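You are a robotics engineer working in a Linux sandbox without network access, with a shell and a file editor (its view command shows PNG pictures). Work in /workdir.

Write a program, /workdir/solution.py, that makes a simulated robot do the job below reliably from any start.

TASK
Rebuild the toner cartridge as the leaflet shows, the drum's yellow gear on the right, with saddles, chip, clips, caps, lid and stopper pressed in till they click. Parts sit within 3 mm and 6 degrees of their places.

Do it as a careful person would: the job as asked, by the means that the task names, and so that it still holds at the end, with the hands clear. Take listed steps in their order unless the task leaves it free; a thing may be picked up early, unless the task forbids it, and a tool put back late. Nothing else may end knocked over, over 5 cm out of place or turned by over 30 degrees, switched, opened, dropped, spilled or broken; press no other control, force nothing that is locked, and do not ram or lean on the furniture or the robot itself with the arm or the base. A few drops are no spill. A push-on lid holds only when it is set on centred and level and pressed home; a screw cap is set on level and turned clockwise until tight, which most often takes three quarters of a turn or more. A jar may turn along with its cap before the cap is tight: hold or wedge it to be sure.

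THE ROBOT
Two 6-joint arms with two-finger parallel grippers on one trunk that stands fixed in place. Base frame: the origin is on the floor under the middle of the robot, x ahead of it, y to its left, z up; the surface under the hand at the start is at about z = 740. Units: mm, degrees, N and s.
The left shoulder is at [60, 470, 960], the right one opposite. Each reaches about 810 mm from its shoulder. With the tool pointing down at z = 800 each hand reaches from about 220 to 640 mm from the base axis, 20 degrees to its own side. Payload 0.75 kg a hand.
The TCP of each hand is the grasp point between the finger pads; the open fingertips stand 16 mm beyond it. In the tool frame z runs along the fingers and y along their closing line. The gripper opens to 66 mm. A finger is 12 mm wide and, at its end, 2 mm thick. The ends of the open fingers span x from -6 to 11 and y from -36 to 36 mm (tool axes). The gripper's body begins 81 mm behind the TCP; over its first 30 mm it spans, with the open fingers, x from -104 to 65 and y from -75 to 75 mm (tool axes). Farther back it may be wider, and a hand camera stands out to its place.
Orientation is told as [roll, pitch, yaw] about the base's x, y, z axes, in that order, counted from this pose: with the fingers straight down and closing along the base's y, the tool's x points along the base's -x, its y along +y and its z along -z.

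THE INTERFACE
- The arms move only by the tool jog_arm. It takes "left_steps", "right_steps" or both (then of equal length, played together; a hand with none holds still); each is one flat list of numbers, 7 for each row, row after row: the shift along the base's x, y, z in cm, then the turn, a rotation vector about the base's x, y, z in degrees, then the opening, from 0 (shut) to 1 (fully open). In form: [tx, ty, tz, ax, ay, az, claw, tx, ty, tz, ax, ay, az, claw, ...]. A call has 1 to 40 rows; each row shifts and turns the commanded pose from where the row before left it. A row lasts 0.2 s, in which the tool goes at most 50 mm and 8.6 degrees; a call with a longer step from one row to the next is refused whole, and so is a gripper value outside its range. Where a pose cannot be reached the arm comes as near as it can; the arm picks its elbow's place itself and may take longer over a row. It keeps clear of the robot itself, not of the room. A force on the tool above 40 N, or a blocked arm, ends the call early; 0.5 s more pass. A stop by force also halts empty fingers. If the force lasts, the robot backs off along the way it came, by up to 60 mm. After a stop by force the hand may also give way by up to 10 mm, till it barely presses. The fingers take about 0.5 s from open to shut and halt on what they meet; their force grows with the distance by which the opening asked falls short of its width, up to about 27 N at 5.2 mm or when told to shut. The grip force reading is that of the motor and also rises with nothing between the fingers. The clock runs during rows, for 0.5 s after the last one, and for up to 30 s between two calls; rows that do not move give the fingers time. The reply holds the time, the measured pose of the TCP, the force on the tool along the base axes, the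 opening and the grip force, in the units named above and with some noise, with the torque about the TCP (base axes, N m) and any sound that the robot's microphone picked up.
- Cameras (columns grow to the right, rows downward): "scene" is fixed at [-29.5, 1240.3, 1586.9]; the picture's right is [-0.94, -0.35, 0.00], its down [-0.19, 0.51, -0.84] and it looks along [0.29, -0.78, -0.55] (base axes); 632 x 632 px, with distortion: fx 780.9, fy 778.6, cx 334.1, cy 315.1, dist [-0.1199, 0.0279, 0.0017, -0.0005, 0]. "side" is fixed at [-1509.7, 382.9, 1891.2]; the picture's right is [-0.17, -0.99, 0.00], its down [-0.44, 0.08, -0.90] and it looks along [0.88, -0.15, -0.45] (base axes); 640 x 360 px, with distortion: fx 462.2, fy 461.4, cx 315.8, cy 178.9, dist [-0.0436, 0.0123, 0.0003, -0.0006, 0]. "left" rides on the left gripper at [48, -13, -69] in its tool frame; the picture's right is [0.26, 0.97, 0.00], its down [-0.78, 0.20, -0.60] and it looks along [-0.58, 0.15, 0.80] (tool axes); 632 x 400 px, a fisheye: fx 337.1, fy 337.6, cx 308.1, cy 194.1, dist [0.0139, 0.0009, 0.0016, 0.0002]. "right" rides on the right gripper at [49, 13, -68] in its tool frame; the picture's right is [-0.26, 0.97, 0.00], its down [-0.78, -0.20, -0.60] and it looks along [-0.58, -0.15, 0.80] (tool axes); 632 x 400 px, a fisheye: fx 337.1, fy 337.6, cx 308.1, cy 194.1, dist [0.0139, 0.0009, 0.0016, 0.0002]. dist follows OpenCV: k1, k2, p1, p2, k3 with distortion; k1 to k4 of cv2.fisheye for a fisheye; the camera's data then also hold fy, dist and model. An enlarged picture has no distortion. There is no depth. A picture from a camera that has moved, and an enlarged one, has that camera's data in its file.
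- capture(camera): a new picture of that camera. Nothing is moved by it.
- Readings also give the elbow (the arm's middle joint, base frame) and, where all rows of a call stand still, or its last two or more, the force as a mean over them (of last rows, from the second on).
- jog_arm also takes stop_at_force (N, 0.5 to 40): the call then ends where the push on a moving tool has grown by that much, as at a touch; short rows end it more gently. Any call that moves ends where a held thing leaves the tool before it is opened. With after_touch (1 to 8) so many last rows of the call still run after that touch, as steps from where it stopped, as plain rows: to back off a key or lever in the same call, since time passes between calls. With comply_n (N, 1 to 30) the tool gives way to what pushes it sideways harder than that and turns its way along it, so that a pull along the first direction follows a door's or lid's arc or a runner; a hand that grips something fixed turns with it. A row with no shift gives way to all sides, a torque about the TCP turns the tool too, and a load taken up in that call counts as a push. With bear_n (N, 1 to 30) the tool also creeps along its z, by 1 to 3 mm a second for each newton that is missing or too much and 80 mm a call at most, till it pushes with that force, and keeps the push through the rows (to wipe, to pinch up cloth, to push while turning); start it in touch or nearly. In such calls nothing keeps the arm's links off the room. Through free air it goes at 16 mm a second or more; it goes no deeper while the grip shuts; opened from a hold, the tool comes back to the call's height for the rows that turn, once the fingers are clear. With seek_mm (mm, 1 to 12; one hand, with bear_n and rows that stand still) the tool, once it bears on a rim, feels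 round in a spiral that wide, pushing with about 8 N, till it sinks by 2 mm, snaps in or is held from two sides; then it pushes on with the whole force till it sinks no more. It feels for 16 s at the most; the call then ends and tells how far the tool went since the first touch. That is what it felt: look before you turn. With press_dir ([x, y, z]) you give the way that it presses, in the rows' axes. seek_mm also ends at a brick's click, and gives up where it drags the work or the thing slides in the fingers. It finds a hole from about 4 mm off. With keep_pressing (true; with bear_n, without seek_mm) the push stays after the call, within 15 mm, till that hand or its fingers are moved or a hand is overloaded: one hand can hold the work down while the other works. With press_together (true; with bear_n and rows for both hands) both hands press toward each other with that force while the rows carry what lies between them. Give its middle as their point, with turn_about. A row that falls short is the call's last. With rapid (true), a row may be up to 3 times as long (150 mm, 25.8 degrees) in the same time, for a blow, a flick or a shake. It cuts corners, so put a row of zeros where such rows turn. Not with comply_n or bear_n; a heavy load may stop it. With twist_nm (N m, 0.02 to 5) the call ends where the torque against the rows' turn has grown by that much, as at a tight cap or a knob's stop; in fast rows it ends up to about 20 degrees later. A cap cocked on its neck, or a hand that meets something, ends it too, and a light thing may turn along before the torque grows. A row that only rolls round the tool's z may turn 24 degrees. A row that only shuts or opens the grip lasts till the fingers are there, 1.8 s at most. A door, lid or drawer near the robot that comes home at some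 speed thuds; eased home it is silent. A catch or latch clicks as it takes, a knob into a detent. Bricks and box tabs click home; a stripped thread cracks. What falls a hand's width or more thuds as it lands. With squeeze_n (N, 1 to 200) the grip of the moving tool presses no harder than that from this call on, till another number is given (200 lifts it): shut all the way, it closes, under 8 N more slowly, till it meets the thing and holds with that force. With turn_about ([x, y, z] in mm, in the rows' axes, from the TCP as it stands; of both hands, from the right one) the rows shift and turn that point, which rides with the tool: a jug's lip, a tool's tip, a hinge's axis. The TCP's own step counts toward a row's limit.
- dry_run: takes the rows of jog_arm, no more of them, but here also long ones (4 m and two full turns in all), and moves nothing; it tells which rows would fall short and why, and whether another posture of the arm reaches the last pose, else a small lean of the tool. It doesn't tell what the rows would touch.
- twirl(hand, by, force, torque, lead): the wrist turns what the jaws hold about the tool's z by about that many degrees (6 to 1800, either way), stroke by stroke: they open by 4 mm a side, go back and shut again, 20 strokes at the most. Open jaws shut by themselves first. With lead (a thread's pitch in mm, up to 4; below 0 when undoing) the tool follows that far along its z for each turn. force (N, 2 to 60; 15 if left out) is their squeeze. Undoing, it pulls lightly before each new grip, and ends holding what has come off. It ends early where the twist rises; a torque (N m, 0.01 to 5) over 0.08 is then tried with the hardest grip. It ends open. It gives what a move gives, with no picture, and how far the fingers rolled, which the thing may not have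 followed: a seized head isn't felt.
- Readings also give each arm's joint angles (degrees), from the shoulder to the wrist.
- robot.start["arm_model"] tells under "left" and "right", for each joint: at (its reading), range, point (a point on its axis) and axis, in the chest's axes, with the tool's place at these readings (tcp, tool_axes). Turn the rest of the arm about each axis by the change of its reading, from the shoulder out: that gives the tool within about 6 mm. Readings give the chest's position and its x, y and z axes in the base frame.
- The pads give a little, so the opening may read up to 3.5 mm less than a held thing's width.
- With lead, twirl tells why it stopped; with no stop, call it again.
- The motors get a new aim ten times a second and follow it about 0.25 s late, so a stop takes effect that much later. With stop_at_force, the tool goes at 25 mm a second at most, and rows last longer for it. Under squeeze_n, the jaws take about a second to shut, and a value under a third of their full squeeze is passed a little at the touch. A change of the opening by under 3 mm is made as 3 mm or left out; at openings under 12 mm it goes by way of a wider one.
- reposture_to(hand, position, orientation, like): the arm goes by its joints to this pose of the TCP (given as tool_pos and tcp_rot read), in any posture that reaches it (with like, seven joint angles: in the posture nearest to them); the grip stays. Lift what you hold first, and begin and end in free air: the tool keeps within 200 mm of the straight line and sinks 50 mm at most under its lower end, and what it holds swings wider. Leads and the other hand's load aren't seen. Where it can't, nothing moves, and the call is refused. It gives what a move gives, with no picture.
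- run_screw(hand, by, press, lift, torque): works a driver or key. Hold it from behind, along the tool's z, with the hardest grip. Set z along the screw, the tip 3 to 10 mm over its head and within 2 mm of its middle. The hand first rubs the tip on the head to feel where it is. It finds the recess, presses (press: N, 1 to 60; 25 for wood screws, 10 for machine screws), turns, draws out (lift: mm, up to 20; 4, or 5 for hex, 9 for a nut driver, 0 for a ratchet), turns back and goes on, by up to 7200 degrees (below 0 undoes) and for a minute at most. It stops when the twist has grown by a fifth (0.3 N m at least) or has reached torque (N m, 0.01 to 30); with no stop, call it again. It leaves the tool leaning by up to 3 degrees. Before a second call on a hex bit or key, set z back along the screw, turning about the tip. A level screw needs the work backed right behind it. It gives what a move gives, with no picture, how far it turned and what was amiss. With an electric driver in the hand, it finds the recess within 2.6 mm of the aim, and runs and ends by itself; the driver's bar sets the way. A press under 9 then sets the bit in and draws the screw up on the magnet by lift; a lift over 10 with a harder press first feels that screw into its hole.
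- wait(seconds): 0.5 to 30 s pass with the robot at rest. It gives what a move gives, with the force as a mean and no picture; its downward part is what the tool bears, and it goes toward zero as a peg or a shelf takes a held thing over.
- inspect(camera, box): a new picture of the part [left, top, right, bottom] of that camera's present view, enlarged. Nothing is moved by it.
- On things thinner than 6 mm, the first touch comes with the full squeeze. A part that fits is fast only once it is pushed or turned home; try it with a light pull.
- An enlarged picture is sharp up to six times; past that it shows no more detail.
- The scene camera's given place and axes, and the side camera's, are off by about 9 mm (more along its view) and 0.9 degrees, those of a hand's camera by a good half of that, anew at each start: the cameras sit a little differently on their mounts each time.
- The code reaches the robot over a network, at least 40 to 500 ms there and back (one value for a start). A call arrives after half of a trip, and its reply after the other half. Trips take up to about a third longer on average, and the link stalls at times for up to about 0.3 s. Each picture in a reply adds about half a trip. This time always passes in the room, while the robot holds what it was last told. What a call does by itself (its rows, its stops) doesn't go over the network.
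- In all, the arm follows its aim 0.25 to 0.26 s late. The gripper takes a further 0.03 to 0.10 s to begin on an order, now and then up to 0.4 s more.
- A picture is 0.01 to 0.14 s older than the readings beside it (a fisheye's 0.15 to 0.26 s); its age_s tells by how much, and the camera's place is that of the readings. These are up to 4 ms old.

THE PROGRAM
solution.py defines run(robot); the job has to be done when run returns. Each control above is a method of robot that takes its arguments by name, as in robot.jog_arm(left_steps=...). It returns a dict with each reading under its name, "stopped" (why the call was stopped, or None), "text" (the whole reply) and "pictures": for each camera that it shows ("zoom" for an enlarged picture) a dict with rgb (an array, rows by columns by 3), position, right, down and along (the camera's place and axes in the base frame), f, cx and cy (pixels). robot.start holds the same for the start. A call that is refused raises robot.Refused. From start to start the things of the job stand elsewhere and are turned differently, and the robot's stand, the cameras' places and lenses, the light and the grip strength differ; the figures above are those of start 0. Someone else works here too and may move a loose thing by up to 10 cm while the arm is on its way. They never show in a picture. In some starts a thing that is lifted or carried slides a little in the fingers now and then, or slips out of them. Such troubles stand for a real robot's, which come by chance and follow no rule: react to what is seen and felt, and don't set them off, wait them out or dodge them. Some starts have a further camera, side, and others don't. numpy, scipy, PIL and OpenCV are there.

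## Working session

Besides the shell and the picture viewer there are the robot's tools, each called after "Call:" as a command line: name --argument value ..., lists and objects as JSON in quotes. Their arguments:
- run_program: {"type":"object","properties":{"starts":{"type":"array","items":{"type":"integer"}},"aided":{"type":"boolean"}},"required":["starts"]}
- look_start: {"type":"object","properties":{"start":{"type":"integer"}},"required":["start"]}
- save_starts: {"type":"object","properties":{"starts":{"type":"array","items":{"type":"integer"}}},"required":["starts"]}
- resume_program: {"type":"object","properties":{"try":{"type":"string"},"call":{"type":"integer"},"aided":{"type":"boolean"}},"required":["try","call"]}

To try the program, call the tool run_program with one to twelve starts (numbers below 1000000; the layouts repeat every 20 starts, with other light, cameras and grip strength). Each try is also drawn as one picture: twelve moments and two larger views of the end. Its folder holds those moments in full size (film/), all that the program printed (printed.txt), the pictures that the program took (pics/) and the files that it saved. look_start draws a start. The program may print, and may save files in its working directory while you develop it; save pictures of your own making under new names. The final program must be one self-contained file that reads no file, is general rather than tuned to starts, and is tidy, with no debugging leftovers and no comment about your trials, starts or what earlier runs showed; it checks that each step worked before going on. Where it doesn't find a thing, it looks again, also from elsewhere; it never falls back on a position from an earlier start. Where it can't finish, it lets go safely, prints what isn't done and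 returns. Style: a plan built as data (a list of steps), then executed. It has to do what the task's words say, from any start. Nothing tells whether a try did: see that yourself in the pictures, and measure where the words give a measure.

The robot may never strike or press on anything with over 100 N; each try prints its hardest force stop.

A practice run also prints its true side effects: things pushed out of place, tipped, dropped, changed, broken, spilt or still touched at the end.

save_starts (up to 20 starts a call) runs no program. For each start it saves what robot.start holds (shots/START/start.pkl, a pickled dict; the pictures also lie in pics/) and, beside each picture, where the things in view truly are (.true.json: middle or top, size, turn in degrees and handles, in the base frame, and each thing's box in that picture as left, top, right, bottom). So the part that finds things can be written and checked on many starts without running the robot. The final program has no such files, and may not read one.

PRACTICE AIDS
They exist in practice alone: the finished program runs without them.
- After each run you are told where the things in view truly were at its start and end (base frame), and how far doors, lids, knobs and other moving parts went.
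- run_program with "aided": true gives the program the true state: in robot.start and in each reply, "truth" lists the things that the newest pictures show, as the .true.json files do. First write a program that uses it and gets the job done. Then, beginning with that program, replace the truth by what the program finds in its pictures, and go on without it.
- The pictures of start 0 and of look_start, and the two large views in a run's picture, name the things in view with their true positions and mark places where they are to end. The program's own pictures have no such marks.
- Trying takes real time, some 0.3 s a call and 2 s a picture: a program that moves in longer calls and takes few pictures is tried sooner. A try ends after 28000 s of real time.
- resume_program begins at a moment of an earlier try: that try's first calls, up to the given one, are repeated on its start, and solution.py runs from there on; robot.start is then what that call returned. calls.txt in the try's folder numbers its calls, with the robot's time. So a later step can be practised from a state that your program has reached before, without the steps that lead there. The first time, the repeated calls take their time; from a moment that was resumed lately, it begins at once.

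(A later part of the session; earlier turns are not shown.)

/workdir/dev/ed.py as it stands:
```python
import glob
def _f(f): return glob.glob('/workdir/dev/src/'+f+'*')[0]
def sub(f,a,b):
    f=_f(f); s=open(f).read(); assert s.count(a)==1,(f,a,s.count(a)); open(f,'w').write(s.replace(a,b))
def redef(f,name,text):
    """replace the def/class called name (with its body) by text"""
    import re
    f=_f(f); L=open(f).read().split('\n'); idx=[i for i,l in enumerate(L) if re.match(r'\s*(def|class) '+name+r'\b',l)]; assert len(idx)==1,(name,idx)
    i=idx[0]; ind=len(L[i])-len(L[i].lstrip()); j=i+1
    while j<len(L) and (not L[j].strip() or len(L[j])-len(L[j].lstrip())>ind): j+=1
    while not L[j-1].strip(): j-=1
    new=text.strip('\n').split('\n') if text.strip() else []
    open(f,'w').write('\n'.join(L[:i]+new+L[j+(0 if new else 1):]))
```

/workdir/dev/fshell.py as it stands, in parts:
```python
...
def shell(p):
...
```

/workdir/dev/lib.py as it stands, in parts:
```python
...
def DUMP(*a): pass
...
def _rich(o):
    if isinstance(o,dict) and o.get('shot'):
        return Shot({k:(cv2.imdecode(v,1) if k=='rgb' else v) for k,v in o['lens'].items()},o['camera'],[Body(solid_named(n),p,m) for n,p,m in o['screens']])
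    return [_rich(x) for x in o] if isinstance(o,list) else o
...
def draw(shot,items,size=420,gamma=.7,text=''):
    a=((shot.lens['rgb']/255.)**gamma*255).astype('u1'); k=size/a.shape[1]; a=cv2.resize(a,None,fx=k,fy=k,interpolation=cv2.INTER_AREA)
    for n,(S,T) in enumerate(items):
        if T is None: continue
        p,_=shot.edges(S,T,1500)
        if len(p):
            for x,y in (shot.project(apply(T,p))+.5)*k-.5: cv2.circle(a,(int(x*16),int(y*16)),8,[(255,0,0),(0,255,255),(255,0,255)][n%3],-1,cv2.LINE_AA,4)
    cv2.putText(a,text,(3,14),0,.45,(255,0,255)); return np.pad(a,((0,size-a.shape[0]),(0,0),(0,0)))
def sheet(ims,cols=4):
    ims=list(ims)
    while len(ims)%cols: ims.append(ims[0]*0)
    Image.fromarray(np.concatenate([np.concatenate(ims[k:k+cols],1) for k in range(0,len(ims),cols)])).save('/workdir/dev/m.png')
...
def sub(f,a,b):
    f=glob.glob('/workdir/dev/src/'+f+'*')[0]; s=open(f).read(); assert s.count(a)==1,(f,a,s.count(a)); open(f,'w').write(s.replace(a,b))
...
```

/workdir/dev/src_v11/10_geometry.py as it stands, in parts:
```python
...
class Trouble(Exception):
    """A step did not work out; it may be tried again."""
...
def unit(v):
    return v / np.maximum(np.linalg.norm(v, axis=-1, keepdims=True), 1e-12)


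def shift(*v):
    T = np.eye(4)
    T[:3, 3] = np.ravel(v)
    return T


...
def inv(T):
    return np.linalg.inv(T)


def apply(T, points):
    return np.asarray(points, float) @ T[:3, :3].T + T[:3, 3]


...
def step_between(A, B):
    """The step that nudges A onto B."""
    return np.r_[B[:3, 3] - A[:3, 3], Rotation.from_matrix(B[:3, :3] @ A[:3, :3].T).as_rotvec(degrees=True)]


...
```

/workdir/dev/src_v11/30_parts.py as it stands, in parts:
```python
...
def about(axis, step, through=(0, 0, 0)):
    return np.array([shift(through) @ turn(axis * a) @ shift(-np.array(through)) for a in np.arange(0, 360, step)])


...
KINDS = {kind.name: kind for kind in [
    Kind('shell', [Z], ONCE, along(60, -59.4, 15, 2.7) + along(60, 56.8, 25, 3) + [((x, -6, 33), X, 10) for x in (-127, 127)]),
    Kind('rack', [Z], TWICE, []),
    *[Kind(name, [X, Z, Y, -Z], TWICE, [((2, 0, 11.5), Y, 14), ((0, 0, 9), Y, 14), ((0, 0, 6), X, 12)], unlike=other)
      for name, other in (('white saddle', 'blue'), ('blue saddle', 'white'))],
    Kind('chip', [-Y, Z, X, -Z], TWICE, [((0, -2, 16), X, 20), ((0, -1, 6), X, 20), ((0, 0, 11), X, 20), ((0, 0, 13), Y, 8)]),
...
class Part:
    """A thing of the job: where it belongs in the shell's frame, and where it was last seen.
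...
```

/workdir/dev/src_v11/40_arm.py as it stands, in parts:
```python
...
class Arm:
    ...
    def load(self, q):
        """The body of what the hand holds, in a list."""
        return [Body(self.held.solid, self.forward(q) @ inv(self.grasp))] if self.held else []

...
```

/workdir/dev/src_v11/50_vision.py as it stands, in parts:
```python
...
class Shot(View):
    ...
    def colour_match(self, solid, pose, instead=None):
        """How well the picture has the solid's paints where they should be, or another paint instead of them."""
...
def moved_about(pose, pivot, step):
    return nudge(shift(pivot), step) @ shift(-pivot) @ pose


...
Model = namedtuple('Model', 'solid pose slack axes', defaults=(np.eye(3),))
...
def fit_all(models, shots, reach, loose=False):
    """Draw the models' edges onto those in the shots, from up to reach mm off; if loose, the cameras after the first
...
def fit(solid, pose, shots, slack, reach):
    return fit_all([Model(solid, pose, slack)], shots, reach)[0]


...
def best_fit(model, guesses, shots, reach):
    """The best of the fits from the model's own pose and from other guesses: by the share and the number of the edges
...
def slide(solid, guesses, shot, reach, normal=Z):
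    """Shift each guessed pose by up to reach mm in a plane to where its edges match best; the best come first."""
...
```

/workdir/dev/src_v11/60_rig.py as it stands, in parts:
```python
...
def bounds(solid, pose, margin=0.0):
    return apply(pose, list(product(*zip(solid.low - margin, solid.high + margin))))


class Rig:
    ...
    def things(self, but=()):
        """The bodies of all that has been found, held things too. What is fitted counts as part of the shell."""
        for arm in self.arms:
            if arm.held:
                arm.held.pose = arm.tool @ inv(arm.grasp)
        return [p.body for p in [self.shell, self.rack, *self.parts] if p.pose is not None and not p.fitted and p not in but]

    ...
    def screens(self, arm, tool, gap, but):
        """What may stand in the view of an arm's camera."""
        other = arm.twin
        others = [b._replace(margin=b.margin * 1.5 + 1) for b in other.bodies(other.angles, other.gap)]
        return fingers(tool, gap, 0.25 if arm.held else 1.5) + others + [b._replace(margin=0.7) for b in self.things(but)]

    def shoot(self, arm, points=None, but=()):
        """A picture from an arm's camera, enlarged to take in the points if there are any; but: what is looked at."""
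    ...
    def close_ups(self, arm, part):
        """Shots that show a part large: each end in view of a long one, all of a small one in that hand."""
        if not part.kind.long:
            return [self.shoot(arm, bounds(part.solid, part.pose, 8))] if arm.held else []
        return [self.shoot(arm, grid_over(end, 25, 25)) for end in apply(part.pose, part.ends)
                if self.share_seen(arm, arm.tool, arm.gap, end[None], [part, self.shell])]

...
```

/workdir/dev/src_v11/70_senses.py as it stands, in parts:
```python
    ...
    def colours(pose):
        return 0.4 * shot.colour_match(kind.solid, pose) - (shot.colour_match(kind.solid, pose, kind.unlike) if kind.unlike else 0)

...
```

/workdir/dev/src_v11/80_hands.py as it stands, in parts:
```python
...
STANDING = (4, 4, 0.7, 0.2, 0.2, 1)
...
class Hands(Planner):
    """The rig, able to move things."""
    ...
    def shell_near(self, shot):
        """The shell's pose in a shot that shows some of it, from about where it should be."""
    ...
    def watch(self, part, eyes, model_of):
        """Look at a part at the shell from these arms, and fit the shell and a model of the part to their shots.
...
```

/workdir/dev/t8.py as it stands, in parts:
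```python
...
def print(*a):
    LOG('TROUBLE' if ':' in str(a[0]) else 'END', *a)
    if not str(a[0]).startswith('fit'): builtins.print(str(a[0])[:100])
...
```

```bash
cd /workdir; cat dev/src/75_planner*; cat dev/devlog.py
```

```text
# ---------------------------------------------------------------- choosing how to take a thing and where to leave it

PLAY, BACK, LIFT = 7.0, 45.0, 50.0
TRANSFER_COST = 1.5

Grasps = namedtuple('Grasps', 'poses tips widths costs')
# An arm takes a thing at one pose and leaves it at another; grasp is the tool's pose in the thing's frame.
Transfer = namedtuple('Transfer', 'arm grasp width start end final')


@cache
def grasps_of(kind):
    """All the ways to hold a kind of thing: poses and fingertip corners by symmetry and grasp."""
    poses, widths, costs = [], [], []
    angles = 7.5 * (np.arange(-6, 7) if kind.long else np.arange(48))
    depths, thing = ((0, 0.5), (2, 0.25), (4.5, 0.05), (8, 0)), [Body(kind.solid, np.eye(4))]
    for (middle, closing, width), angle, (depth, shallow) in product(kind.grips, angles, depths):
        tip = shift(middle) @ turn(Z * 90 * closing[0]) @ turn(Y * (180 + angle)) @ shift(Z * depth)
        for pose in tip @ TWICE @ shift(-3, 0, -16):
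            if (depth > 2 or not kind.long) and not touches(fingers(pose @ shift(Z * 1.2), width + 1), thing):
                poses.append(pose)
                widths.append(width)
                costs.append(shallow + (middle[0] / 70) ** 2 + 0.2 * (width != kind.grips[0][2]))
    corners = np.array([[(x, k * (width + PLAY) / 2, 16, 1) for x in (-1.8, 7.8) for k in (-1, 1)] for width in widths])
    poses = kind.same[:, None] @ np.array(poses)
    return Grasps(poses, poses[..., :3, :] @ corners.transpose(0, 2, 1), widths, np.array(costs))


def cramped(arm, tool, gap):
    """Whether the robot would hold the hand back from that pose, to keep it off its own platform."""
    return touches(arm.bodies(arm.solve(tool), gap), [PLATFORM], 20)


class Stand:
    """A pose at which a thing may be taken or left, and what each hold (an arm and a grasp) costs there."""

    def __init__(self, arms, kind, pose, around, tight=False, detour=0.0):
        self.arms, self.pose, self.around, self.tight = arms, pose, around, tight
        self.grasps, self.checked = grasps_of(kind), set()
        up = pose[2, :3]
        lean = np.degrees(np.arccos(np.clip(-self.grasps.poses[..., :3, 2] @ up, -1, 1)))
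        usable = (lean < 56) & ((up @ self.grasps.tips).min(-1) + pose[2, 3] > TABLE + 1.2)
        tools = pose @ self.grasps.poses[usable]
        glance = np.degrees(np.arccos(np.clip(tools[:, 2, :3] @ (0.47, 0, -0.88), -1, 1)))
        awkward = (1.0 if tight else 0.6) * ((lean[usable] / 45) ** 2 + np.maximum(glance / 35 - 1.2, 0) ** 2)
        self.costs = np.full((len(arms), *usable.shape), np.inf, 'f4')
        for arm, costs in zip(arms, self.costs):
            strains = arm.strain(np.array([tools, shift(Z * LIFT) @ tools, tools @ shift(-Z * BACK)]))
            costs[usable] = awkward + (1, 0.2, 0.2) @ strains
        self.costs += self.grasps.costs + detour / 2000
        self.best = self.costs.min(1).ravel()

    def shun(self, transfers):
        """Make holds dear that are like those of these transfers."""
        for transfer in transfers:
            apart = np.linalg.norm((self.grasps.poses - transfer.grasp) / (1, 1, 1, 30), axis=(-2, -1)).min(0)
            self.costs[self.arms.index(transfer.arm)] += np.exp(-(apart / 0.6) ** 2)
        self.best = self.costs.min(1).ravel()

    def choice(self, hold):
        """The indices of the arm, the best symmetry and the grasp."""
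        k, g = divmod(hold, len(self.grasps.widths))
        return k, self.costs[k, :, g].argmin(), g

    def confirm(self, hold):
        """Whether the hand has room for that hold. If it has none, or little to spare, the choice is struck out or made dear."""
        choice = k, s, g = self.choice(hold)
        if choice in self.checked:
            return True
        self.checked.add(choice)
        arm, tool, width = self.arms[k], self.pose @ self.grasps.poses[s, g], self.grasps.widths[g]
        play, near = (2, 0.3) if self.tight else (PLAY, 1)
        close = shift(-Z * 1.5 * self.tight) @ tool, tool @ shift(-Z * 12), shift(Z * 12) @ tool
        far = tool @ shift(-Z * BACK), shift(Z * LIFT) @ tool

        def crowded(poses, margin):
            return any(touches(arm.bodies(arm.solve(pose), width + play), self.around, margin) for pose in poses)

        extra = np.inf if crowded(close + far, near) else 3 * crowded(far, 8)
        if extra < np.inf and self.tight:
            extra += 4 * cramped(arm, shift(-Z * 25) @ tool, width)
            extra += 0.8 * touches(fingers(tool @ shift(Z * 3), width + 4), self.around)
            extra += 0.3 * sum(touches(fingers(shift(Z * margin) @ tool, width + 6), self.around, margin) for margin in (2, 4))
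        elif extra < np.inf:
            extra += 1.2 * cramped(arm, tool, width + 12)
        self.costs[choice] += extra
        self.best[hold] = self.costs[k, :, g].min()
        return not extra

    def easiest(self):
        """The cost of the best hold."""
        while self.best.min() < np.inf:
            if self.confirm(self.best.argmin()):
                break
        return self.best.min()


def cheapest_chain(start, spots, end, direct):
    """The cost and the (stand, hold) pairs of the best way from start to end, over three spots at most."""
    table = np.array([spot.best for spot in spots])
    while True:
        onward, links = [end.best], []
        for _ in range(3 if spots else 0):
            take = table + onward[-1]
            leave = table + (take.min(1) + TRANSFER_COST)[:, None]
            onward.append(leave.min(0))
            links.append((leave, take))
        totals = start.best + np.array(onward)
        totals[0] += 0 if direct else np.inf
        stops, hold = np.unravel_index(totals.argmin(), totals.shape)
        if totals.min() == np.inf:
            return np.inf, []
        chain, visited = [(start, hold)], []
        for leave, take in links[:stops][::-1]:
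            k = leave[:, hold].argmin()
            chain += [(spots[k], hold), (spots[k], take[k].argmin())]
            hold = take[k].argmin()
            visited.append(k)
        chain.append((end, hold))
        if all(stand.confirm(hold) for stand, hold in chain[::-1]):
            return totals.min(), chain
        for k in visited:
            table[k] = spots[k].best


class Planner(Senses):
    """The rig, able to work out how a thing gets to its place."""

    def workplace(self):
        """Where the shell should stand for both arms to reach all of it, facing the robot as in the leaflet;
        as it is, if that is nearly as good. One that has to be turned round goes a little toward the arm that will do so."""
        def cost(place):
            track = self.track(place)
            ends = [self.rack, *(part for part in self.parts if part.kind.long and not part.fitted)]
            off = np.array([place[0, 3] - depth, abs(place[1, 3]) - aside, heading(place[:, 0]) + 90]) / (16, 50, 10)
            return off @ off + sum(20 if part is self.rack else 4 for part in ends if touches([part.body], track, 8))

        pose = self.shell.pose
        depth, aside = max(405, self.edge + 125), 30 * (heading(pose[:, 0]) > 0)
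        best = min((shift(depth + x, y, TABLE) @ turn(Z * -90) for x in (-10, 0, 10, 20) for y in range(-110, 111, 10)), key=cost)
        return pose if cost(pose) < cost(best) + 2 else best

    def stopover(self, place):
        """Where the shell slides on its way to a place: right there, or to where it is lifted and turned round."""
        return place if place[:, 0] @ self.shell.pose[:, 0] > 0 else spun(place, apply(place, self.shell.solid.middle), 180)

    def track(self, place):
        """The room that the shell takes on its way to a place."""
        step = step_between(self.shell.pose, self.stopover(place))
        poses = [nudge(self.shell.pose, step * share) for share in np.linspace(0, 1, 4)]
        return [Body(FOOTPRINT, pose) for pose in poses + [place]]

    def spots(self, part):
        """Poses on the free table at which a part may be put down."""
        kind, around = part.kind, self.things([part]) + self.background + self.track(self.place)
        cells = np.array([(x, y, TABLE + 3) for x in np.arange(self.edge + 28, 600, 15) for y in range(-480, 481, 15)
                          if np.hypot(x - 60, abs(y) - 470) < 680])
        room, chosen = clearance(cells, around), []
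        for k in np.argsort(-np.minimum(room, 40) + np.abs(cells[:, 1]) / 20):
            if room[k] > 28 and len(chosen) < 30 and all(np.linalg.norm(cells[k] - other) > 50 for other in chosen):
                chosen.append(cells[k])
        lying_so = [rest for rest in kind.rests[2:] if (kind.same[:, :3, :3] @ rest[2, :3] @ part.pose[2, :3]).max() > 0.95]
        rests = kind.rests[:1 if kind.long else 2] + lying_so
        poses = [shift(*cell[:2], 0) @ pose for cell in chosen for rest in rests for pose in kind.turnings(rest, 22.5)]
        return [pose for pose in poses if self.free(part, pose, around, 15)]

    def free(self, part, pose, around, margin):
        """Whether a part would lie well within the table's edge there, and clear of the things around."""
        return bounds(part.solid, pose)[:, 0].min() > self.edge + 10 and not touches([Body(part.solid, pose)], around, margin)

    def next_transfer(self, part, direct):
        """The first transfer on the best way from where a part lies to its seat, by way of the table unless direct; or None."""
        kind, shell = part.kind, self.place
        around = self.obstacles([part])
        start = Stand(self.arms, kind, part.pose, around, tight=touches([part.body], [Body(FOOTPRINT, self.shell.pose)]))
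        by_then = around if direct else FURNITURE + [Body(self.shell.solid, shell)]
        end = Stand(self.arms, kind, shift(Z * part.drop) @ shell @ part.seat, by_then, tight=True)
        for stand in (start, end):
            stand.shun(part.failed)
        cost, chain = cheapest_chain(start, [], end, direct)
        if cost > TRANSFER_COST + 1:
            ends = np.array([start.pose[:2, 3], end.pose[:2, 3]])
            spots = [Stand(self.arms, kind, pose, around, detour=np.linalg.norm(ends - pose[:2, 3], axis=1).sum())
                     for pose in self.spots(part)]
            cost, chain = cheapest_chain(start, spots, end, direct)
        LOG('plan', kind.name, cost, ' '.join('%s(%d,%d,up%d)%d°w%d=%.1f' % ('LR'[s.choice(h)[0]], *s.pose[:2, 3], np.abs(s.pose[2, :3]).argmax(), round(np.degrees(np.arccos(min(1, -(s.pose @ s.grasps.poses[s.choice(h)[1:]])[2, 2])))), s.grasps.widths[s.choice(h)[2]], s.best[h]) for s, h in chain))
        return self.transfer_of(kind, chain) if chain else None

    def transfer_of(self, kind, chain):
        (start, hold), (end, _) = chain[:2]
        (k, s, g), (_, t, _) = start.choice(hold), end.choice(hold)
        grasp = start.grasps.poses[s, g]
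        pose = end.pose @ kind.same[t] @ inv(kind.same[s])
        return Transfer(self.arms[k], grasp, start.grasps.widths[g], start.pose, pose, len(chain) == 2)
import pickle, time, traceback, os, builtins
np.set_printoptions(precision=2, suppress=True, linewidth=220)
CALLS = [0]
def LOG(*a):
    with open('log.txt', 'a') as f: builtins.print('[%d]' % CALLS[0], *[round(float(x), 2) if isinstance(x, (float, np.floating)) else x for x in a], file=f)
def _plain(o):
    if isinstance(o, View):
        names = {id(k.solid): n for n, k in KINDS.items()}; names.update({id(globals()[n]): n for n in ('FINGER', 'PALM', 'UPPER_LINK', 'FORE_LINK')})
        return dict(shot=True, lens={k: (cv2.imencode('.png', v)[1] if k == 'rgb' else v) for k, v in o.lens.items()}, camera=o.camera, screens=[(names.get(id(b.solid)) or len(b.solid.pieces), b.pose, b.margin) for b in o.screens])
    return [_plain(x) for x in o] if isinstance(o, (list, tuple)) else o
def DUMP(tag, o):
    with open('dump.pkl', 'ab') as f: pickle.dump((tag, CALLS[0], _plain(o)), f)
class Counted:
    def __init__(s, robot): s.r = robot; s.start = robot.start; s.Refused = robot.Refused
    def __getattr__(s, name):
        def call(**k):
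            CALLS[0] += 1
            reply = getattr(s.r, name)(**k)
            said = SAID(reply) if name == 'jog_arm' else [l for l in reply['text'].split('\n') if 'heard' in l]
            if said: LOG('    SAID', said)
            return reply
        return call
def SAID(reply): return [l for l in reply['text'].split('\n') if not l.startswith(('left', 'right', 'time_s', 'chest', 'head', 'stops so far'))]
import io, zlib, base64
def _statics():
    d = {('kind', n): k for n, k in KINDS.items()}; d.update({('solid', n): k.solid for n, k in KINDS.items()}); d['unknown'] = UNKNOWN.solid
    return d
def SAVE(rig, step):
    ids = {id(v): k for k, v in _statics().items()}; ids[id(rig.robot)] = 'robot'
    class P(pickle.Pickler):
        def persistent_id(s, o):
            if id(o) in ids: return ids[id(o)]
            if isinstance(o, Solid): return ('pieces', [tuple(p) for p in o.pieces])
            if isinstance(o, np.ndarray) and o.ndim == 3 and o.dtype == 'u1': return ('zeros', o.shape)
    plain = dict(rig={k: v for k, v in vars(rig).items() if k not in ('arms', 'parts', 'shell', 'rack', 'background', 'under_way')}, background=[tuple(b) for b in rig.background],
                 arms=[{k: v for k, v in vars(a).items() if k not in ('twin', 'held', 'reply')} for a in rig.arms], parts=[(p.pose, p.fitted, p.sure) for p in [rig.shell, rig.rack, *rig.parts]], step=step, calls=CALLS[0])
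    b = io.BytesIO(); P(b).dump(plain); open('state%04d.pkl' % CALLS[0], 'wb').write(b.getvalue()); LOG('STATE', step)
def RESTORE(cls, robot, blob):
    class U(pickle.Unpickler):
        def persistent_load(s, k):
            if k == 'robot': return robot
            if k[0] == 'pieces': return Solid([Piece(*p) for p in k[1]], 200)
            if k[0] == 'zeros': return np.zeros(k[1], 'u1')
            return _statics()[k]
    s = U(io.BytesIO(blob)).load(); start = robot.start
    robot.start = dict(pictures=dict(left=None, right=None), **{h + k: v for h in ('left', 'right') for k, v in (('_tcp_rot', [0, 0, 0]), ('_tool_pos', [300, 0, 900]), ('_finger_gap', 66))})
    rig = cls(robot, leaflet()); vars(rig).update(s['rig']); rig.background = [Body(*b) for b in s['background']]
    for a, v in zip(rig.arms, s['arms']): vars(a).update(v); a.sounds = rig.sounds
    for p, v in zip([rig.shell, rig.rack, *rig.parts], s['parts']): p.pose, p.fitted, p.sure = v
    for p in rig.parts:
        if p.fitted: rig.shell.solid = rig.shell.solid; PIECES = rig.shell.solid.pieces + [q._replace(a=apply(p.seat, q.a), b=apply(p.seat, q.b)) for q in p.solid.pieces]; rig.shell.solid = type('S', (), dict(pieces=PIECES))
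    if any(p.fitted for p in rig.parts): rig.shell.solid = Solid(rig.shell.solid.pieces, 1.5)
    for a, v in zip(rig.arms, s['arms']):
        if v.get('aim') is None: a.aim = a.angles
    CALLS[0] = s['calls']; return rig, s['step']
```

```bash
cd /workdir; cat dev/src/40_arm* | head -150
```

```text
# ---------------------------------------------------------------- the arms

UPPER_ARM, FOREARM, HAND = np.hypot(300, 60), 300.0, 199.75
CRANK = np.degrees(np.arctan2(60, 300))
LOWEST = np.array([-120, -95, 30, -150, 15, -165])
HIGHEST = np.array([120, 66, 170, 150, 118, 165])
SAG = np.array([0, -1.5, -0.3, 0, -0.15, 0])
STICTION = np.array([0.22, 0.68, 0.28, 0.08, 0.05, 0.2])
STIFFNESS = np.array([43, 265, 227, 78, 37, 10.4])
FULL_GAP = 66.0
STILL = [np.zeros(6)]

FINGER_SECTIONS = [rectangle(-1.8, 7.8, 0, 1.6, 16),
                   np.array([(-16.5, 4.3, -28), (17.5, 4.3, -28), (17.5, 19.5, -28), (-11.5, 19.5, -28)]),
                   rectangle(-24, 25, 6.3, 26, -46), rectangle(-24, 27, 7.5, 28, -58), rectangle(-18, 24, 7.5, 22, -68)]
FINGER = Solid([Piece(a, b) for a, b in zip(FINGER_SECTIONS, FINGER_SECTIONS[1:])], 1.5)
PALM = Solid([box(-18, 24, -74, 74, -98, -68), box(42, 65, -25, 25, -95, -70), box(-28, 28, -28, 28, -200, -98),
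              prism(1, -22, 22, [(-98.5, -95.7), (-60.5, -113.5), (-20, -110), (-20, -134), (-70, -134), (-108, -116.5)])], 4)
UPPER_LINK = Solid([box(-45, 45, -45, 45, 60, UPPER_ARM + 35)], 10)
FORE_LINK = Solid([box(-30, FOREARM + 30, -35, 35, -30, 30)], 10)


class FingerEdges:
    """The edges of both fingers that show in the hand's own camera."""
    CORNERS = np.array([(15.7, 16.1, -20.2), (7.9, 1.58, 16.2), (7.8, 0.18, 15.95), (-1.65, -0.08, 15.2), (-13.5, 3.1, -19.8)])
    middle, radius = np.array([3, 0, 8.0]), 10.0

    def __init__(self, gap):
        rows = np.array([np.r_[a + (b - a) * s + Y * gap / 2, unit(b - a)] for a, b in zip(self.CORNERS, self.CORNERS[1:])
                         for s in spaced(np.linalg.norm(b - a), 0.5)])
        self.rows = np.r_[rows, rows * [1, -1, 1, 1, -1, 1]]

    def outline(self, eye, most):
        return np.split(thinned(self.rows, most), 2, 1)


def fingers(tool, gap, margin=0.0):
    return [Body(FINGER, tool @ np.diag([1, k, 1, 1]) @ shift(Y * gap / 2), margin) for k in (1, -1)]


def clicks_in(reply):
    """A catch snaps as it takes and pops as it lets go."""
    return re.findall(r'\b(?:snap|pop)\b', reply['text'])


class Arm:
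    """One arm. Joint angles are true ones (readings plus offset) unless they are named otherwise."""

    def __init__(self, robot, hand, sounds):
        self.robot, self.hand, self.sounds = robot, hand, sounds
        self.side = 1.0 if hand == 'right' else -1.0
        self.shoulder = np.array([60, -470 * self.side, 960.0])
        self.mount = shift(47.8, 12.67 * self.side, -69.45) @ turn(Z * (90 + 14.9 * self.side)) @ turn(X * -36.67)
        self.seen_mount = self.mount
        self.offset = np.zeros(6)
        self.opening = FULL_GAP
        self.lens = robot.start['pictures'][hand]
        self.twin = self.held = self.grasp = None
        self.note(robot.start)
        self.aim = self.angles

    def note(self, reply):
        tool = np.eye(4)
        tool[:3, :3] = Rotation.from_euler('xyz', reply[self.hand + '_tcp_rot'], degrees=True).as_matrix() * [-1, 1, -1]
        tool[:3, 3] = reply[self.hand + '_tool_pos']
        self.reading = self.solve(tool)
        self.gap = reply[self.hand + '_finger_gap']
        self.reply = reply

    @property
    def angles(self):
        return self.reading + self.offset

    @property
    def tool(self):
        return self.forward(self.angles)

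    def frames(self, q):
        """The poses of the upper arm at the shoulder, the forearm at the elbow, the wrist and the tool."""
        upper = shift(self.shoulder) @ turn(Z * self.side * q[0]) @ turn(Y * (q[1] + CRANK))
        fore = upper @ shift(0, 0, UPPER_ARM) @ turn(Y * (q[2] - CRANK - 90))
        wrist = fore @ shift(FOREARM, 0, 0) @ turn(X * self.side * q[3]) @ turn(Y * q[4]) @ turn(X * self.side * q[5])
        return upper, fore, wrist, wrist @ shift(HAND, 0, 0) @ turn(Y * 90)

    def forward(self, q):
        return self.frames(q)[3]

    def bodies(self, q, gap):
        upper, fore, _, tool = self.frames(q)
        return fingers(tool, gap) + [Body(PALM, tool, 4), Body(FORE_LINK, fore, 10), Body(UPPER_LINK, upper, 10)]

    def load(self, q):
        """The body of what the hand holds, in a list."""
        return [Body(self.held.solid, self.forward(q) @ inv(self.grasp))] if self.held else []

    def lowest(self, q):
        return min(apply(pose, solid.corners)[:, 2].min() for solid, pose, _ in self.bodies(q, self.gap) + self.load(q))

    def solve(self, T):
        """Joint angles for one tool pose or a stack of them; the elbow is straight where it is too far."""
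        x, z = T[..., :3, 0], T[..., :3, 2]
        w = T[..., :3, 3] - HAND * z - self.shoulder
        d = np.minimum(np.linalg.norm(w, axis=-1), UPPER_ARM + FOREARM - 1e-6)
        swing = np.arctan2(w[..., 1], w[..., 0])
        inner = np.arccos(np.clip((UPPER_ARM ** 2 + d * d - FOREARM ** 2) / (2 * UPPER_ARM * d), -1, 1))
        lift = np.arctan2(np.hypot(w[..., 0], w[..., 1]), w[..., 2]) - inner
        bend = np.arccos(np.clip((d * d - UPPER_ARM ** 2 - FOREARM ** 2) / (2 * UPPER_ARM * FOREARM), -1, 1))
        fore = np.stack([np.sin(lift + bend) * np.cos(swing), np.sin(lift + bend) * np.sin(swing),
                         np.cos(lift + bend)], -1)
        across = np.stack([-np.sin(swing), np.cos(swing), 0 * swing], -1)
        roll = np.arctan2((z * across).sum(-1), -(z * np.cross(fore, across)).sum(-1))
        pitch = np.arccos(np.clip((z * fore).sum(-1), -1, 1))
        spin = np.arctan2((fore * np.cross(z, x)).sum(-1), -(fore * x).sum(-1))
        q = np.degrees(np.stack([swing, lift, bend, roll, pitch, spin], -1))
        return q * [self.side, 1, 1, self.side, 1, self.side] + [0, -CRANK, CRANK, 0, 0, 0]

    def strain(self, T):
        """How awkward tool poses are for this arm; infinite where they cannot be reached."""
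        q = self.solve(T)
        room = np.minimum(q - LOWEST, HIGHEST - q)
        cost = (np.maximum(1 - room / [20, 10, 30, 40, 20, 20], 0) ** 2).sum(-1) + (q[..., 3] / 120) ** 2
        return np.where(room.min(-1) >= 0, cost, np.inf)

    def jacobian(self, point):
        """The step of a point that rides with the tool for a degree of each joint, as columns."""
        local = inv(self.tool) @ shift(point)
        return np.array([step_between(shift(point), self.forward(self.angles + 0.01 * e) @ local) for e in np.eye(6)]).T * 100

    def yielding(self, point, force):
        """How far each joint's command must lie beyond it for that point to push with that force."""
        return np.degrees(np.degrees(force @ self.jacobian(point)[:3] / 1000) / STIFFNESS)

    def line(self, start, goal, pace=12.0):
        """Joint angles along a straight line that starts and ends gently; pace in mm a row."""
        step = step_between(start, goal)
        length = max(np.linalg.norm(step[:3]), np.linalg.norm(step[3:]) * 5)
        return [self.solve(nudge(start, step * s)) for s in eased(length / pace)]

    def sweep(self, start, goal, pace=30.0):
        """Joint angles that change evenly, starting and ending gently."""
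        d = np.abs(goal - start)
        length = max(10 * np.hypot(d[0], d[1] + d[2] / 2) + 4 * (d[3] + d[4]), 5 * np.hypot(d[1:5].sum(), d[0] + d[5]))
        return [start + (goal - start) * s for s in eased(length / pace)]

    def follow(self, path, hold=False, trust=1.0):
        """Play joint angles. Each joint is led by as much as it sticks, and let go of at the end unless it is to hold.
        By what the joints then miss their goal, with so much trust, their commands were off."""
        at, way, aims = self.angles, np.zeros(6), []
        for q in path:
```

```bash
cd /workdir; export OMP_NUM_THREADS=1 OPENBLAS_NUM_THREADS=1; python3 - <<'E'
exec(open('/workdir/dev/ed.py').read())
redef('80','watch','''    def watch(self, part, eyes, model_of):
        """Look at a part at the shell from these arms, and fit the shell and a model of the part to their shots.
        A second camera is tied to the first by the shell or, where the first shows too little of that, by the part.
        Sets the shell's pose as the first camera has it; returns the part's pose and the share of its edges found."""
        def tied(shell):
            for shot in sum(groups[1:], []):
                shot.camera = shell @ inv(seen[1]) @ eyes[1].tool @ eyes[1].mount
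            model = model_of(sum(groups, []) if part.kind.long else [group[-1] for group in groups])
            return fit_all([Model(self.shell.solid, shell, STANDING), model], sum(groups, []), 2, loose=True)

        self.things()
        around = bounds(part.solid, part.pose, 14 if part.kind.long else 36)
        groups = [[self.shoot(eye, around), *self.close_ups(eye, part)] for eye in eyes]
        seen = [self.shell_near(group[0]) for group in groups]
        LOG('    shell', *[step_between(self.shell.pose, pose) for pose in seen])
        DUMP('shell', [('shell', group[0], self.shell.pose, pose) for group, pose in zip(groups, seen)])
        (pose, found), result = tied(seen[0])
        if len(eyes) > 1 and result[1] < 0.62:
            guesses = slide(part.solid, [part.pose], groups[1][0], 8, unit(part.middle - groups[1][0].eye))
            shown, _ = best_fit(Model(part.solid, part.pose, (5, 5, 5, 1, 1, 1)), guesses, groups[1], 3)
            other = tied(shift(apply(part.pose - shown, part.solid.middle)) @ seen[0])
            LOG('    retied', found, result[1], other[0][1], other[1][1], step_between(pose, other[0][0]))
            if other[0][1] + other[1][1] > found + result[1] + 0.05:
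                (pose, found), result = other
        LOG('    joint', found, result[1], step_between(self.shell.pose, pose))
        if found < 0.4:
            raise Trouble('the shell is not where it was')
        self.shell.pose = pose
        return result
''')
E
cat > dev/t_tie.py <<'E'
exec(open('/workdir/dev/lib.py').read())
import re
def LOG(*a):
    if a[0].strip() in('retied','joint'): print('   ',*[round(float(x),2) if isinstance(x,(float,np.floating)) else x for x in a],flush=True)
class A: pass
cases=[]
for d in sorted(glob.glob('/workdir/runs/04[4-9]*')+glob.glob('/workdir/runs/05*')):
    try: L=open(d+'/log.txt',errors='ignore').read().split('\n')
    except: continue
    cs=[]
    for l in L:
        if re.match(r'\[\d+\] +shell \[',l): n=l.count('[')-1; held=False
        if 'in hand' in l: held=True
        if ' joint ' in l and n==2 and held and float(l.split()[3])<.6: cs.append(int(l.split()[0][1:-1]))
    if cs: cases.append((d.split('/')[-1],cs))
for run,cs in cases[int(sys.argv[1])::2]:
    D={}
    with open('/workdir/runs/%s/dump.pkl'%run,'rb') as f:
        while True:
            try: t,c,o=pickle.load(f)
            except EOFError: break
            if c in cs and t in('shell','hand'): D.setdefault((t,c),_rich(o))
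    for c in cs:
        S,H=D['shell',c],D['hand',c]; name=H[0][0]
        if not KINDS[name].long: continue
        print(run,c,name)
        groups=[[h[1] for h in H if np.allclose(h[1].camera,H[k][1].camera)] for k in(0,-1)]
        r=Hands.__new__(Hands); part=Part(name); r.shell=Part('shell'); r.shell.pose=S[0][2]; r.shell.solid=max((x.solid for x in S[0][1].screens),key=lambda s:len(s.pieces))
        eyes=[]
        for g,s in zip(groups,S):
            a=A(); p0,p1=g[0].screens[0].pose,g[0].screens[1].pose; a.gap=np.linalg.norm((p0-p1)[:3,3]); a.tool=p0@shift(-Y*a.gap/2); a.mount=inv(a.tool)@s[1].camera; a.g=g; eyes.append(a)
            for shot in g: shot.camera=s[1].camera
        a=eyes[0]; a.held=part; part.pose=H[0][2]; a.grasp=inv(part.pose)@a.tool
        r.things=lambda *x:None; r.shoot=lambda e,*x:e.g[0]; r.close_ups=lambda e,p:e.g[1:]
        try: r.watch(part,eyes,partial(r.in_hand,a))
        except Trouble as e: print(e)
E
(timeout 570 python3 dev/t_tie.py 0 > dev/o0.txt 2>&1 & timeout 570 python3 dev/t_tie.py 1 > dev/o1.txt 2>&1; wait); cat dev/o0.txt dev/o1.txt | grep -v joint | sed 's/  */ /g' | paste - - | cut -c1-150
```

```text
044_start66 641 auger	 retied 0.63 0.57 0.63 0.58 [ 0.09 -0.4 0.2 0.05 -0.04 0. ]
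044_start66 684 lid	044_start68 537 developer roller
044_start83 607 auger	 retied 0.63 0.2 0.53 0.45 [1.69 5.31 5.68 0.04 0.11 0.03]
046_start98 638 auger	 retied 0.66 0.58 0.66 0.6 [-0.1 0.76 0.13 -0.08 0.02 -0.07]
049_start84 578 auger	 retied 0.69 0.46 0.6 0.57 [ 2.46 -5.98 0.42 0.05 -0.01 0.12]
049_start84 588 auger	 retied 0.65 0.58 0.6 0.45 [-1.87 -0.82 0.14 -0.02 0.03 0.05]
049_start91 595 auger	 retied 0.59 0.53 0.52 0.49 [ 0.91 5.97 1.07 0.03 -0.05 -0.03]
049_start91 603 auger	 retied 0.58 0.57 0.57 0.57 [ 0.02 -3.55 0.06 0.04 -0.04 -0.02]
050_start117 607 auger	 retied 0.64 0.59 0.64 0.59 [-0. 0.01 0.03 -0.02 0. 0. ]
050_start92 670 auger	 retied 0.69 0.59 0.64 0.56 [-0.17 -2.88 2.2 -0.07 0.05 -0.34]
050_start92 677 auger	 retied 0.67 0.57 0.67 0.58 [ 0.02 0. 0.05 -0.02 -0. 0.01]
050_start94 539 auger	 retied 0.7 0.59 0.62 0.61 [ 0.02 -3.97 2.56 -0.04 0. -0.47]
050_start94 546 auger	 retied 0.69 0.59 0.68 0.59 [ 0.01 -0.03 0.05 -0.01 0. 0. ]
050_start96 533 auger	 retied 0.67 0.58 0.67 0.58 [-0.04 -0.04 -0.08 0.02 0.02 -0.01]
050_start96 547 auger	 retied 0.65 0.55 0.65 0.56 [-0.01 0.05 -0.01 -0.01 0.01 0.01]
051_start106 544 auger	 retied 0.65 0.59 0.66 0.59 [-0.12 0.27 -0.26 0.02 0.04 0.01]
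053_start112 586 auger	 retied 0.64 0.59 0.64 0.6 [-0. -0.03 0.04 -0.01 0. -0.01]
053_start116 493 auger	 retied 0.65 0.59 0.61 0.63 [ 0.22 -3.33 2.67 -0.06 0.02 -0.32]
053_start116 501 auger	 retied 0.62 0.58 0.62 0.57 [ 0.01 -0.02 0.02 -0. -0. -0. ]
053_start143 566 auger	 retied 0.72 0.53 0.66 0.62 [ 0.03 -3.18 2.32 -0.09 0.07 -0.37]
054_start129 560 auger	 retied 0.65 0.58 0.65 0.59 [-0.01 0.03 -0.02 0. 0. 0. ]
054_start135 588 auger	 retied 0.66 0.58 0.66 0.58 [-0.02 0.03 -0.02 0. 0.01 -0. ]
054_start135 658 lid	 retied 0.59 0.39 0.68 0.79 [ 3.33 3.33 1.15 0.14 -0.06 0.39]
054_start135 674 lid	 retied 0.69 0.38 0.7 0.77 [ 2.76 3.96 1.44 0.17 -0.03 0.24]
054_start135 680 lid	 retied 0.61 0.4 0.68 0.74 [ 5.49 2.64 1.54 0.27 -0.06 0.37]
054_start135 692 lid	 retied 0.66 0.33 0.69 0.68 [ 1.63 4.4 -0.15 0.34 -0.11 -0.23]
044_start67 565 auger	044_start67 573 auger
044_start67 646 wiper	044_start78 533 developer roller
046_start76 511 auger	 retied 0.58 0.56 0.59 0.56 [ 0.12 -0.05 0.16 -0.03 -0.03 0.02]
049_start110 635 auger	 retied 0.65 0.56 0.65 0.57 [-0.06 0.57 -0.16 -0.06 0.03 0.03]
049_start87 602 auger	 retied 0.71 0.57 0.6 0.55 [-0. -0.19 2.19 -0.09 0.06 -0.29]
049_start87 615 auger	 retied 0.67 0.57 0.66 0.57 [-0.01 0.08 -0.02 -0. 0.01 -0. ]
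050_start100 620 auger	 retied 0.66 0.55 0.55 0.57 [ 0.3 0.97 -1.81 0.17 -0.08 0.01]
050_start119 950 cover	 retied 0.46 0.56 0.46 0.56 [ 0.01 0.01 0.11 0.02 -0.01 -0.02]
050_start93 535 auger	 retied 0.66 0.56 0.65 0.56 [ 0.06 -0.93 0.29 0.06 -0.03 -0.05]
050_start95 587 auger	 retied 0.65 0.56 0.64 0.57 [-0.04 0.09 -0.06 0.01 0.01 -0.01]
051_start104 627 auger	 retied 0.62 0.59 0.57 0.65 [-0.89 -0.27 0.72 -0.15 0.08 -0.46]
051_start111 621 auger	 retied 0.69 0.58 0.68 0.44 [-0.03 0.04 -0.08 0.03 0.04 -0. ]
051_start111 631 auger	 retied 0.65 0.59 0.66 0.59 [ 0.06 -0.96 0.19 0.13 -0.04 -0.06]
053_start115 606 auger	 retied 0.67 0.59 0.67 0.58 [ 0.02 -0.03 0.03 -0.01 -0. 0.01]
053_start128 587 auger	 retied 0.68 0.46 0.68 0.61 [-0.03 -0.06 0.05 0.01 -0.03 -0.04]
054_start127 607 auger	 retied 0.63 0.59 0.52 0.65 [ 2.74 -2.72 0.36 0.04 0.07 0.53]
054_start127 618 auger	 retied 0.62 0.57 0.62 0.58 [ 0.06 -0.22 0.12 -0.01 -0.02 0.01]
054_start131 618 auger	 retied 0.67 0.59 0.67 0.59 [ 0.01 -0.22 0.12 -0.01 -0.01 -0.01]
```

```bash
cd /workdir; export OMP_NUM_THREADS=1 OPENBLAS_NUM_THREADS=1; python3 - <<'E'
exec(open('/workdir/dev/ed.py').read())
sub('80','if len(eyes) > 1 and result[1] < 0.62:','if len(eyes) > 1 and result[1] < 0.55:')
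sub('80','if other[0][1] + other[1][1] > found + result[1] + 0.05:','if min(other[0][1], other[1][1]) > 0.58:')
redef('70','matches','''def likeness(kind, shot, pose, found):
    """How like that kind a fitted thing looks, by the share of its edges that was found and by its colours."""
    unlike = shot.colour_match(kind.solid, pose, kind.unlike) if kind.unlike else 0
    return found + 0.4 * shot.colour_match(kind.solid, pose) - unlike


def matches(kind, guesses, shot, reach, most, *known):
    """Scores and poses of a thing that lies on something, fitted from the best guesses and from any known poses."""
    slack = (5, 5, 1.5, 0.3, 0.3, 3 if kind.long else 8)
    fits = [fit(kind.solid, pose, [shot], slack, 4 if kind.long else 2)
            for pose in [*known, *slide(kind.solid, guesses, shot, reach)[:most]]]
    LOG('      matches', np.array([(found, shot.colour_match(kind.solid, pose)) for pose, found in fits]).ravel())
    return [(likeness(kind, shot, pose, found), pose) for pose, found in fits]


def leaning(kind, pose, shot):
    """The score and the pose of a thing that lies about so, but with one side up on a neighbour."""
    solid = kind.solid
    axes = np.array([pose[:3, 0], -pose[:3, 0]]) if kind.long else about(Z, 60)[:, :3, 0]
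    tilted = [moved_about(pose, apply(pose, solid.middle), np.r_[0, 0, 0, axis * angle]) for axis in axes for angle in (0, 16, 32)]
    guesses = [shift(Z * (apply(pose, solid.corners)[:, 2].min() - apply(guess, solid.corners)[:, 2].min())) @ guess
               for guess in tilted]
    fits = [fit(solid, guess, [shot], (5, 5, 4, 10, 10, 8), 4 if kind.long else 2) for guess in slide(solid, guesses, shot, 8)[:4]]
    return max(((likeness(kind, shot, guess, found), guess) for guess, found in fits), key=lambda r: r[0], default=(0, pose))
''')
E
cat > dev/t_lean.py <<'E'
exec(open('/workdir/dev/lib.py').read())
import re
def LOG(*a): pass
cases=[]
for d in sorted(glob.glob('/workdir/runs/04[2-9]*')+glob.glob('/workdir/runs/05*'))[::-1]:
    try: L=open(d+'/log.txt',errors='ignore').read().split('\n')
    except: continue
    cs={}
    for l in L:
        m=re.match(r'\[(\d+)\] +recognise [a-z ]+ ([\d.]+)',l)
        if m and .3<float(m.group(2))<.9: cs[int(m.group(1))]=float(m.group(2))
    if cs: cases.append((d.split('/')[-1],cs))
ims=[]
for run,cs in cases[int(sys.argv[1])::2]:
    with open('/workdir/runs/%s/dump.pkl'%run,'rb') as f:
        while True:
            try: t,c,o=pickle.load(f)
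            except EOFError: break
            if c in cs and t=='recognise':
                name,shot,_,pose=_rich(list(o)); k=KINDS[name]; t0=time.time()
                s,p=leaning(k,pose,shot)
                print(run,c,name,cs[c],'%.2f'%s,step_between(pose,p).round(0),'%.1f'%(time.time()-t0),flush=True)
                if s>cs[c]+.12 and s>.8: ims.append(draw(shot,[(k.solid,pose),(k.solid,p)],text='%s %d %.2f %.2f'%(run,c,cs[c],s)))
pickle.dump(ims,open('/workdir/dev/ims%s.pkl'%sys.argv[1],'wb'))
E
(timeout 570 python3 dev/t_lean.py 0 > dev/o0.txt 2>&1 & timeout 570 python3 dev/t_lean.py 1 > dev/o1.txt 2>&1; wait); wc -l dev/o[01].txt; cat dev/o0.txt dev/o1.txt | sed 's/  */ /g' | awk '{n=($3 ~ /white|blue|charge|developer/)?1:0; if ($(5+n)>$(4+n)+0.08) print}' | cut -c1-150; python3 -c "
exec(open('/workdir/dev/lib.py').read())
sheet((pickle.load(open('/workdir/dev/ims0.pkl','rb'))+pickle.load(open('/workdir/dev/ims1.pkl','rb')))[:16])"
```

```text
  46 dev/o0.txt
  74 dev/o1.txt
 120 total
054_start135 709 lid 0.67 1.20 [ 3. 2. 8. 17. -21. -0.] 0.4
054_start135 721 lid 0.72 1.04 [ 5. 4. 8. 19. -24. -0.] 0.4
054_start135 733 lid 0.72 1.04 [ 5. 4. 8. 20. -24. -0.] 0.4
054_start135 743 lid 0.73 1.04 [ 5. 4. 8. 20. -24. -0.] 0.4
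054_start135 754 lid 0.65 0.98 [ 6. 5. 8. 19. -24. -0.] 0.4
054_start135 1065 clip 0.35 0.71 [-12. 1. -2. 17. 50. -6.] 0.3
054_start129 124 wiper 0.86 1.06 [ 1. -0. 1. -0. -4. 0.] 0.3
053_start112 119 drum 0.84 1.31 [ 0. 0. 0. 4. 28. -0.] 0.3
051_start108 129 auger 0.7 0.86 [ 1. -3. 0. -0. 1. 0.] 0.3
051_start102 121 wiper 0.89 1.09 [ 0. 0. 1. -1. -4. 0.] 0.3
051_start102 126 drum 0.73 1.31 [ -0. 0. -2. 7. -12. -0.] 0.3
050_start119 131 cap 0.86 1.09 [ 2. 1. -2. 4. -7. 0.] 0.3
050_start100 115 wiper 0.85 1.15 [ 0. -1. -1. 3. -3. -0.] 0.3
049_start91 525 drum 0.88 1.32 [ 1. -0. -2. -14. 43. 1.] 0.3
049_start91 1131 clip 0.87 1.00 [ -0. -2. 0. -10. 15. 1.] 0.3
049_start88 128 chip 0.89 1.15 [ 0. 0. -2. 2. -1. 0.] 0.3
049_start84 139 auger 0.79 0.99 [-1. 0. 1. 2. -2. 1.] 0.3
049_start103 116 wiper 0.81 1.01 [ 0. 0. 3. -3. 3. 0.] 0.3
046_start98 121 wiper 0.69 0.82 [-0. -0. -1. 2. 8. 0.] 0.3
046_start77 124 auger 0.71 0.98 [ 0. -1. -2. 3. -21. 1.] 0.3
044_start83 119 wiper 0.81 1.00 [ 1. -1. 2. 0. 5. -0.] 0.3
044_start83 121 wiper 0.89 1.01 [ 0. 1. -0. 0. -3. 0.] 0.3
044_start83 141 cap 0.88 0.99 [ 0. 0. -1. -0. -2. -0.] 0.3
044_start72 169 auger 0.82 0.94 [ 0. -0. -0. 0. -1. 0.] 0.3
044_start70 1082 clip 0.83 0.94 [ 1. 2. 2. 11. -7. 1.] 0.3
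044_start68 128 auger 0.35 0.66 [ 0. -8. -1. 1. -16. -0.] 0.3
043_start63 121 wiper 0.87 1.08 [-0. 1. -0. 0. -5. 0.] 0.4
043_start61 118 auger 0.83 0.96 [ 1. -3. 0. 2. -15. 0.] 0.3
043_start59 126 auger 0.85 0.95 [ 0. -0. 0. -12. -32. 0.] 0.3
043_start59 142 cap 0.83 1.02 [ 2. 1. -3. 4. -7. 0.] 0.3
043_start56 124 auger 0.87 1.02 [ -2. 3. -0. 5. -15. -0.] 0.3
042_start52 125 auger 0.86 0.96 [ -0. -3. -0. -3. -11. 0.] 0.3
042_start48 128 chip 0.85 1.12 [ 0. 0. -2. 2. -1. 0.] 0.3
042_start46 115 wiper 0.8 0.92 [-1. 2. -0. -2. -2. 1.] 0.3
042_start46 119 auger 0.81 0.91 [ 0. -0. -0. 17. 30. 0.] 0.3
054_start133 121 wiper 0.81 1.00 [ 0. 0. 0. -1. -4. 0.] 0.3
053_start121 138 cap 0.89 1.02 [-0. 0. -1. 1. 2. -0.] 0.3
051_start123 124 drum 0.74 0.96 [ 4. -8. 1. 1. -5. -0.] 0.3
051_start106 136 cap 0.88 1.04 [-1. 1. -4. 1. 3. -0.] 0.3
051_start104 129 auger 0.89 1.01 [ 2. -3. -1. 3. -9. -0.] 0.3
050_start138 122 wiper 0.77 0.99 [-0. -1. -2. -1. -6. 0.] 0.3
049_start99 134 cap 0.88 1.05 [ 1. -0. 6. -4. -8. -1.] 0.4
049_start99 186 cover 0.36 0.47 [-8. -4. 13. -4. 33. 0.] 0.3
049_start99 190 cover 0.33 0.43 [ 1. 11. 6. -8. -19. -2.] 0.3
049_start99 1068 cover 0.37 0.55 [ 2. 9. 0. -1. -6. 0.] 0.3
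049_start99 1072 cover 0.45 0.57 [ -4. -8. 7. 1. -26. 2.] 0.3
049_start99 1263 cover 0.41 0.53 [ 2. 8. -4. -1. -18. -0.] 0.3
049_start99 1269 cover 0.33 0.51 [ -2. 6. 2. -1. -23. -2.] 0.3
049_start89 131 white saddle 0.88 1.01 [-0. -0. -1. 1. 0. -0.] 0.3
048_start118 117 wiper 0.73 0.86 [-0. -1. -3. 3. 0. 0.] 0.3
046_start80 115 wiper 0.88 1.12 [ 0. -0. -1. 2. -4. 0.] 0.3
046_start75 123 auger 0.83 0.95 [ -0. -3. -0. 2. -35. 0.] 0.3
044_start85 944 clip 0.55 0.72 [-4. 2. -1. 7. 4. -5.] 0.3
044_start78 611 developer roller 0.48 0.58 [ 0. -0. 2. 1. 31. 2.] 0.3
044_start78 727 developer roller 0.31 0.40 [ -1. 10. 1. 1. -32. -1.] 0.3
044_start78 729 developer roller 0.35 0.44 [ 4. -0. 0. -0. 1. 2.] 0.3
044_start78 764 developer roller 0.53 0.89 [ 0. 0. -3. 33. 2. -0.] 0.2
044_start78 776 developer roller 0.41 0.69 [ 1. -1. -2. 5. 2. 0.] 0.3
044_start78 829 developer roller 0.51 0.72 [ 7. -2. -2. 6. -29. 1.] 0.3
044_start78 831 developer roller 0.39 0.66 [-0. 7. -3. 1. 27. 0.] 0.3
044_start78 888 developer roller 0.41 0.54 [ 0. 2. 0. -2. 13. -2.] 0.3
044_start78 890 developer roller 0.69 0.79 [-1. 3. 6. -5. 17. -1.] 0.3
044_start71 124 auger 0.8 1.01 [ 0. -3. 1. -2. 15. 0.] 0.3
044_start66 132 auger 0.72 0.87 [-1. -3. 0. -2. -4. 0.] 0.3
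044_start66 352 cap 0.82 0.93 [ 0. 0. 2. 1. 2. -0.] 0.4
043_start64 118 wiper 0.83 1.07 [-0. 1. -1. -1. 5. 0.] 0.3
043_start62 116 wiper 0.89 1.10 [ 0. 0. 0. -0. -4. 0.] 0.3
043_start62 122 drum 0.76 1.31 [ -0. 0. -2. 15. -25. -0.] 0.3
043_start57 119 auger 0.8 0.90 [ 1. 0. 1. 4. 30. 0.] 0.3
042_start50 125 auger 0.83 0.95 [ 0. 0. -1. -8. -21. -0.] 0.3
```

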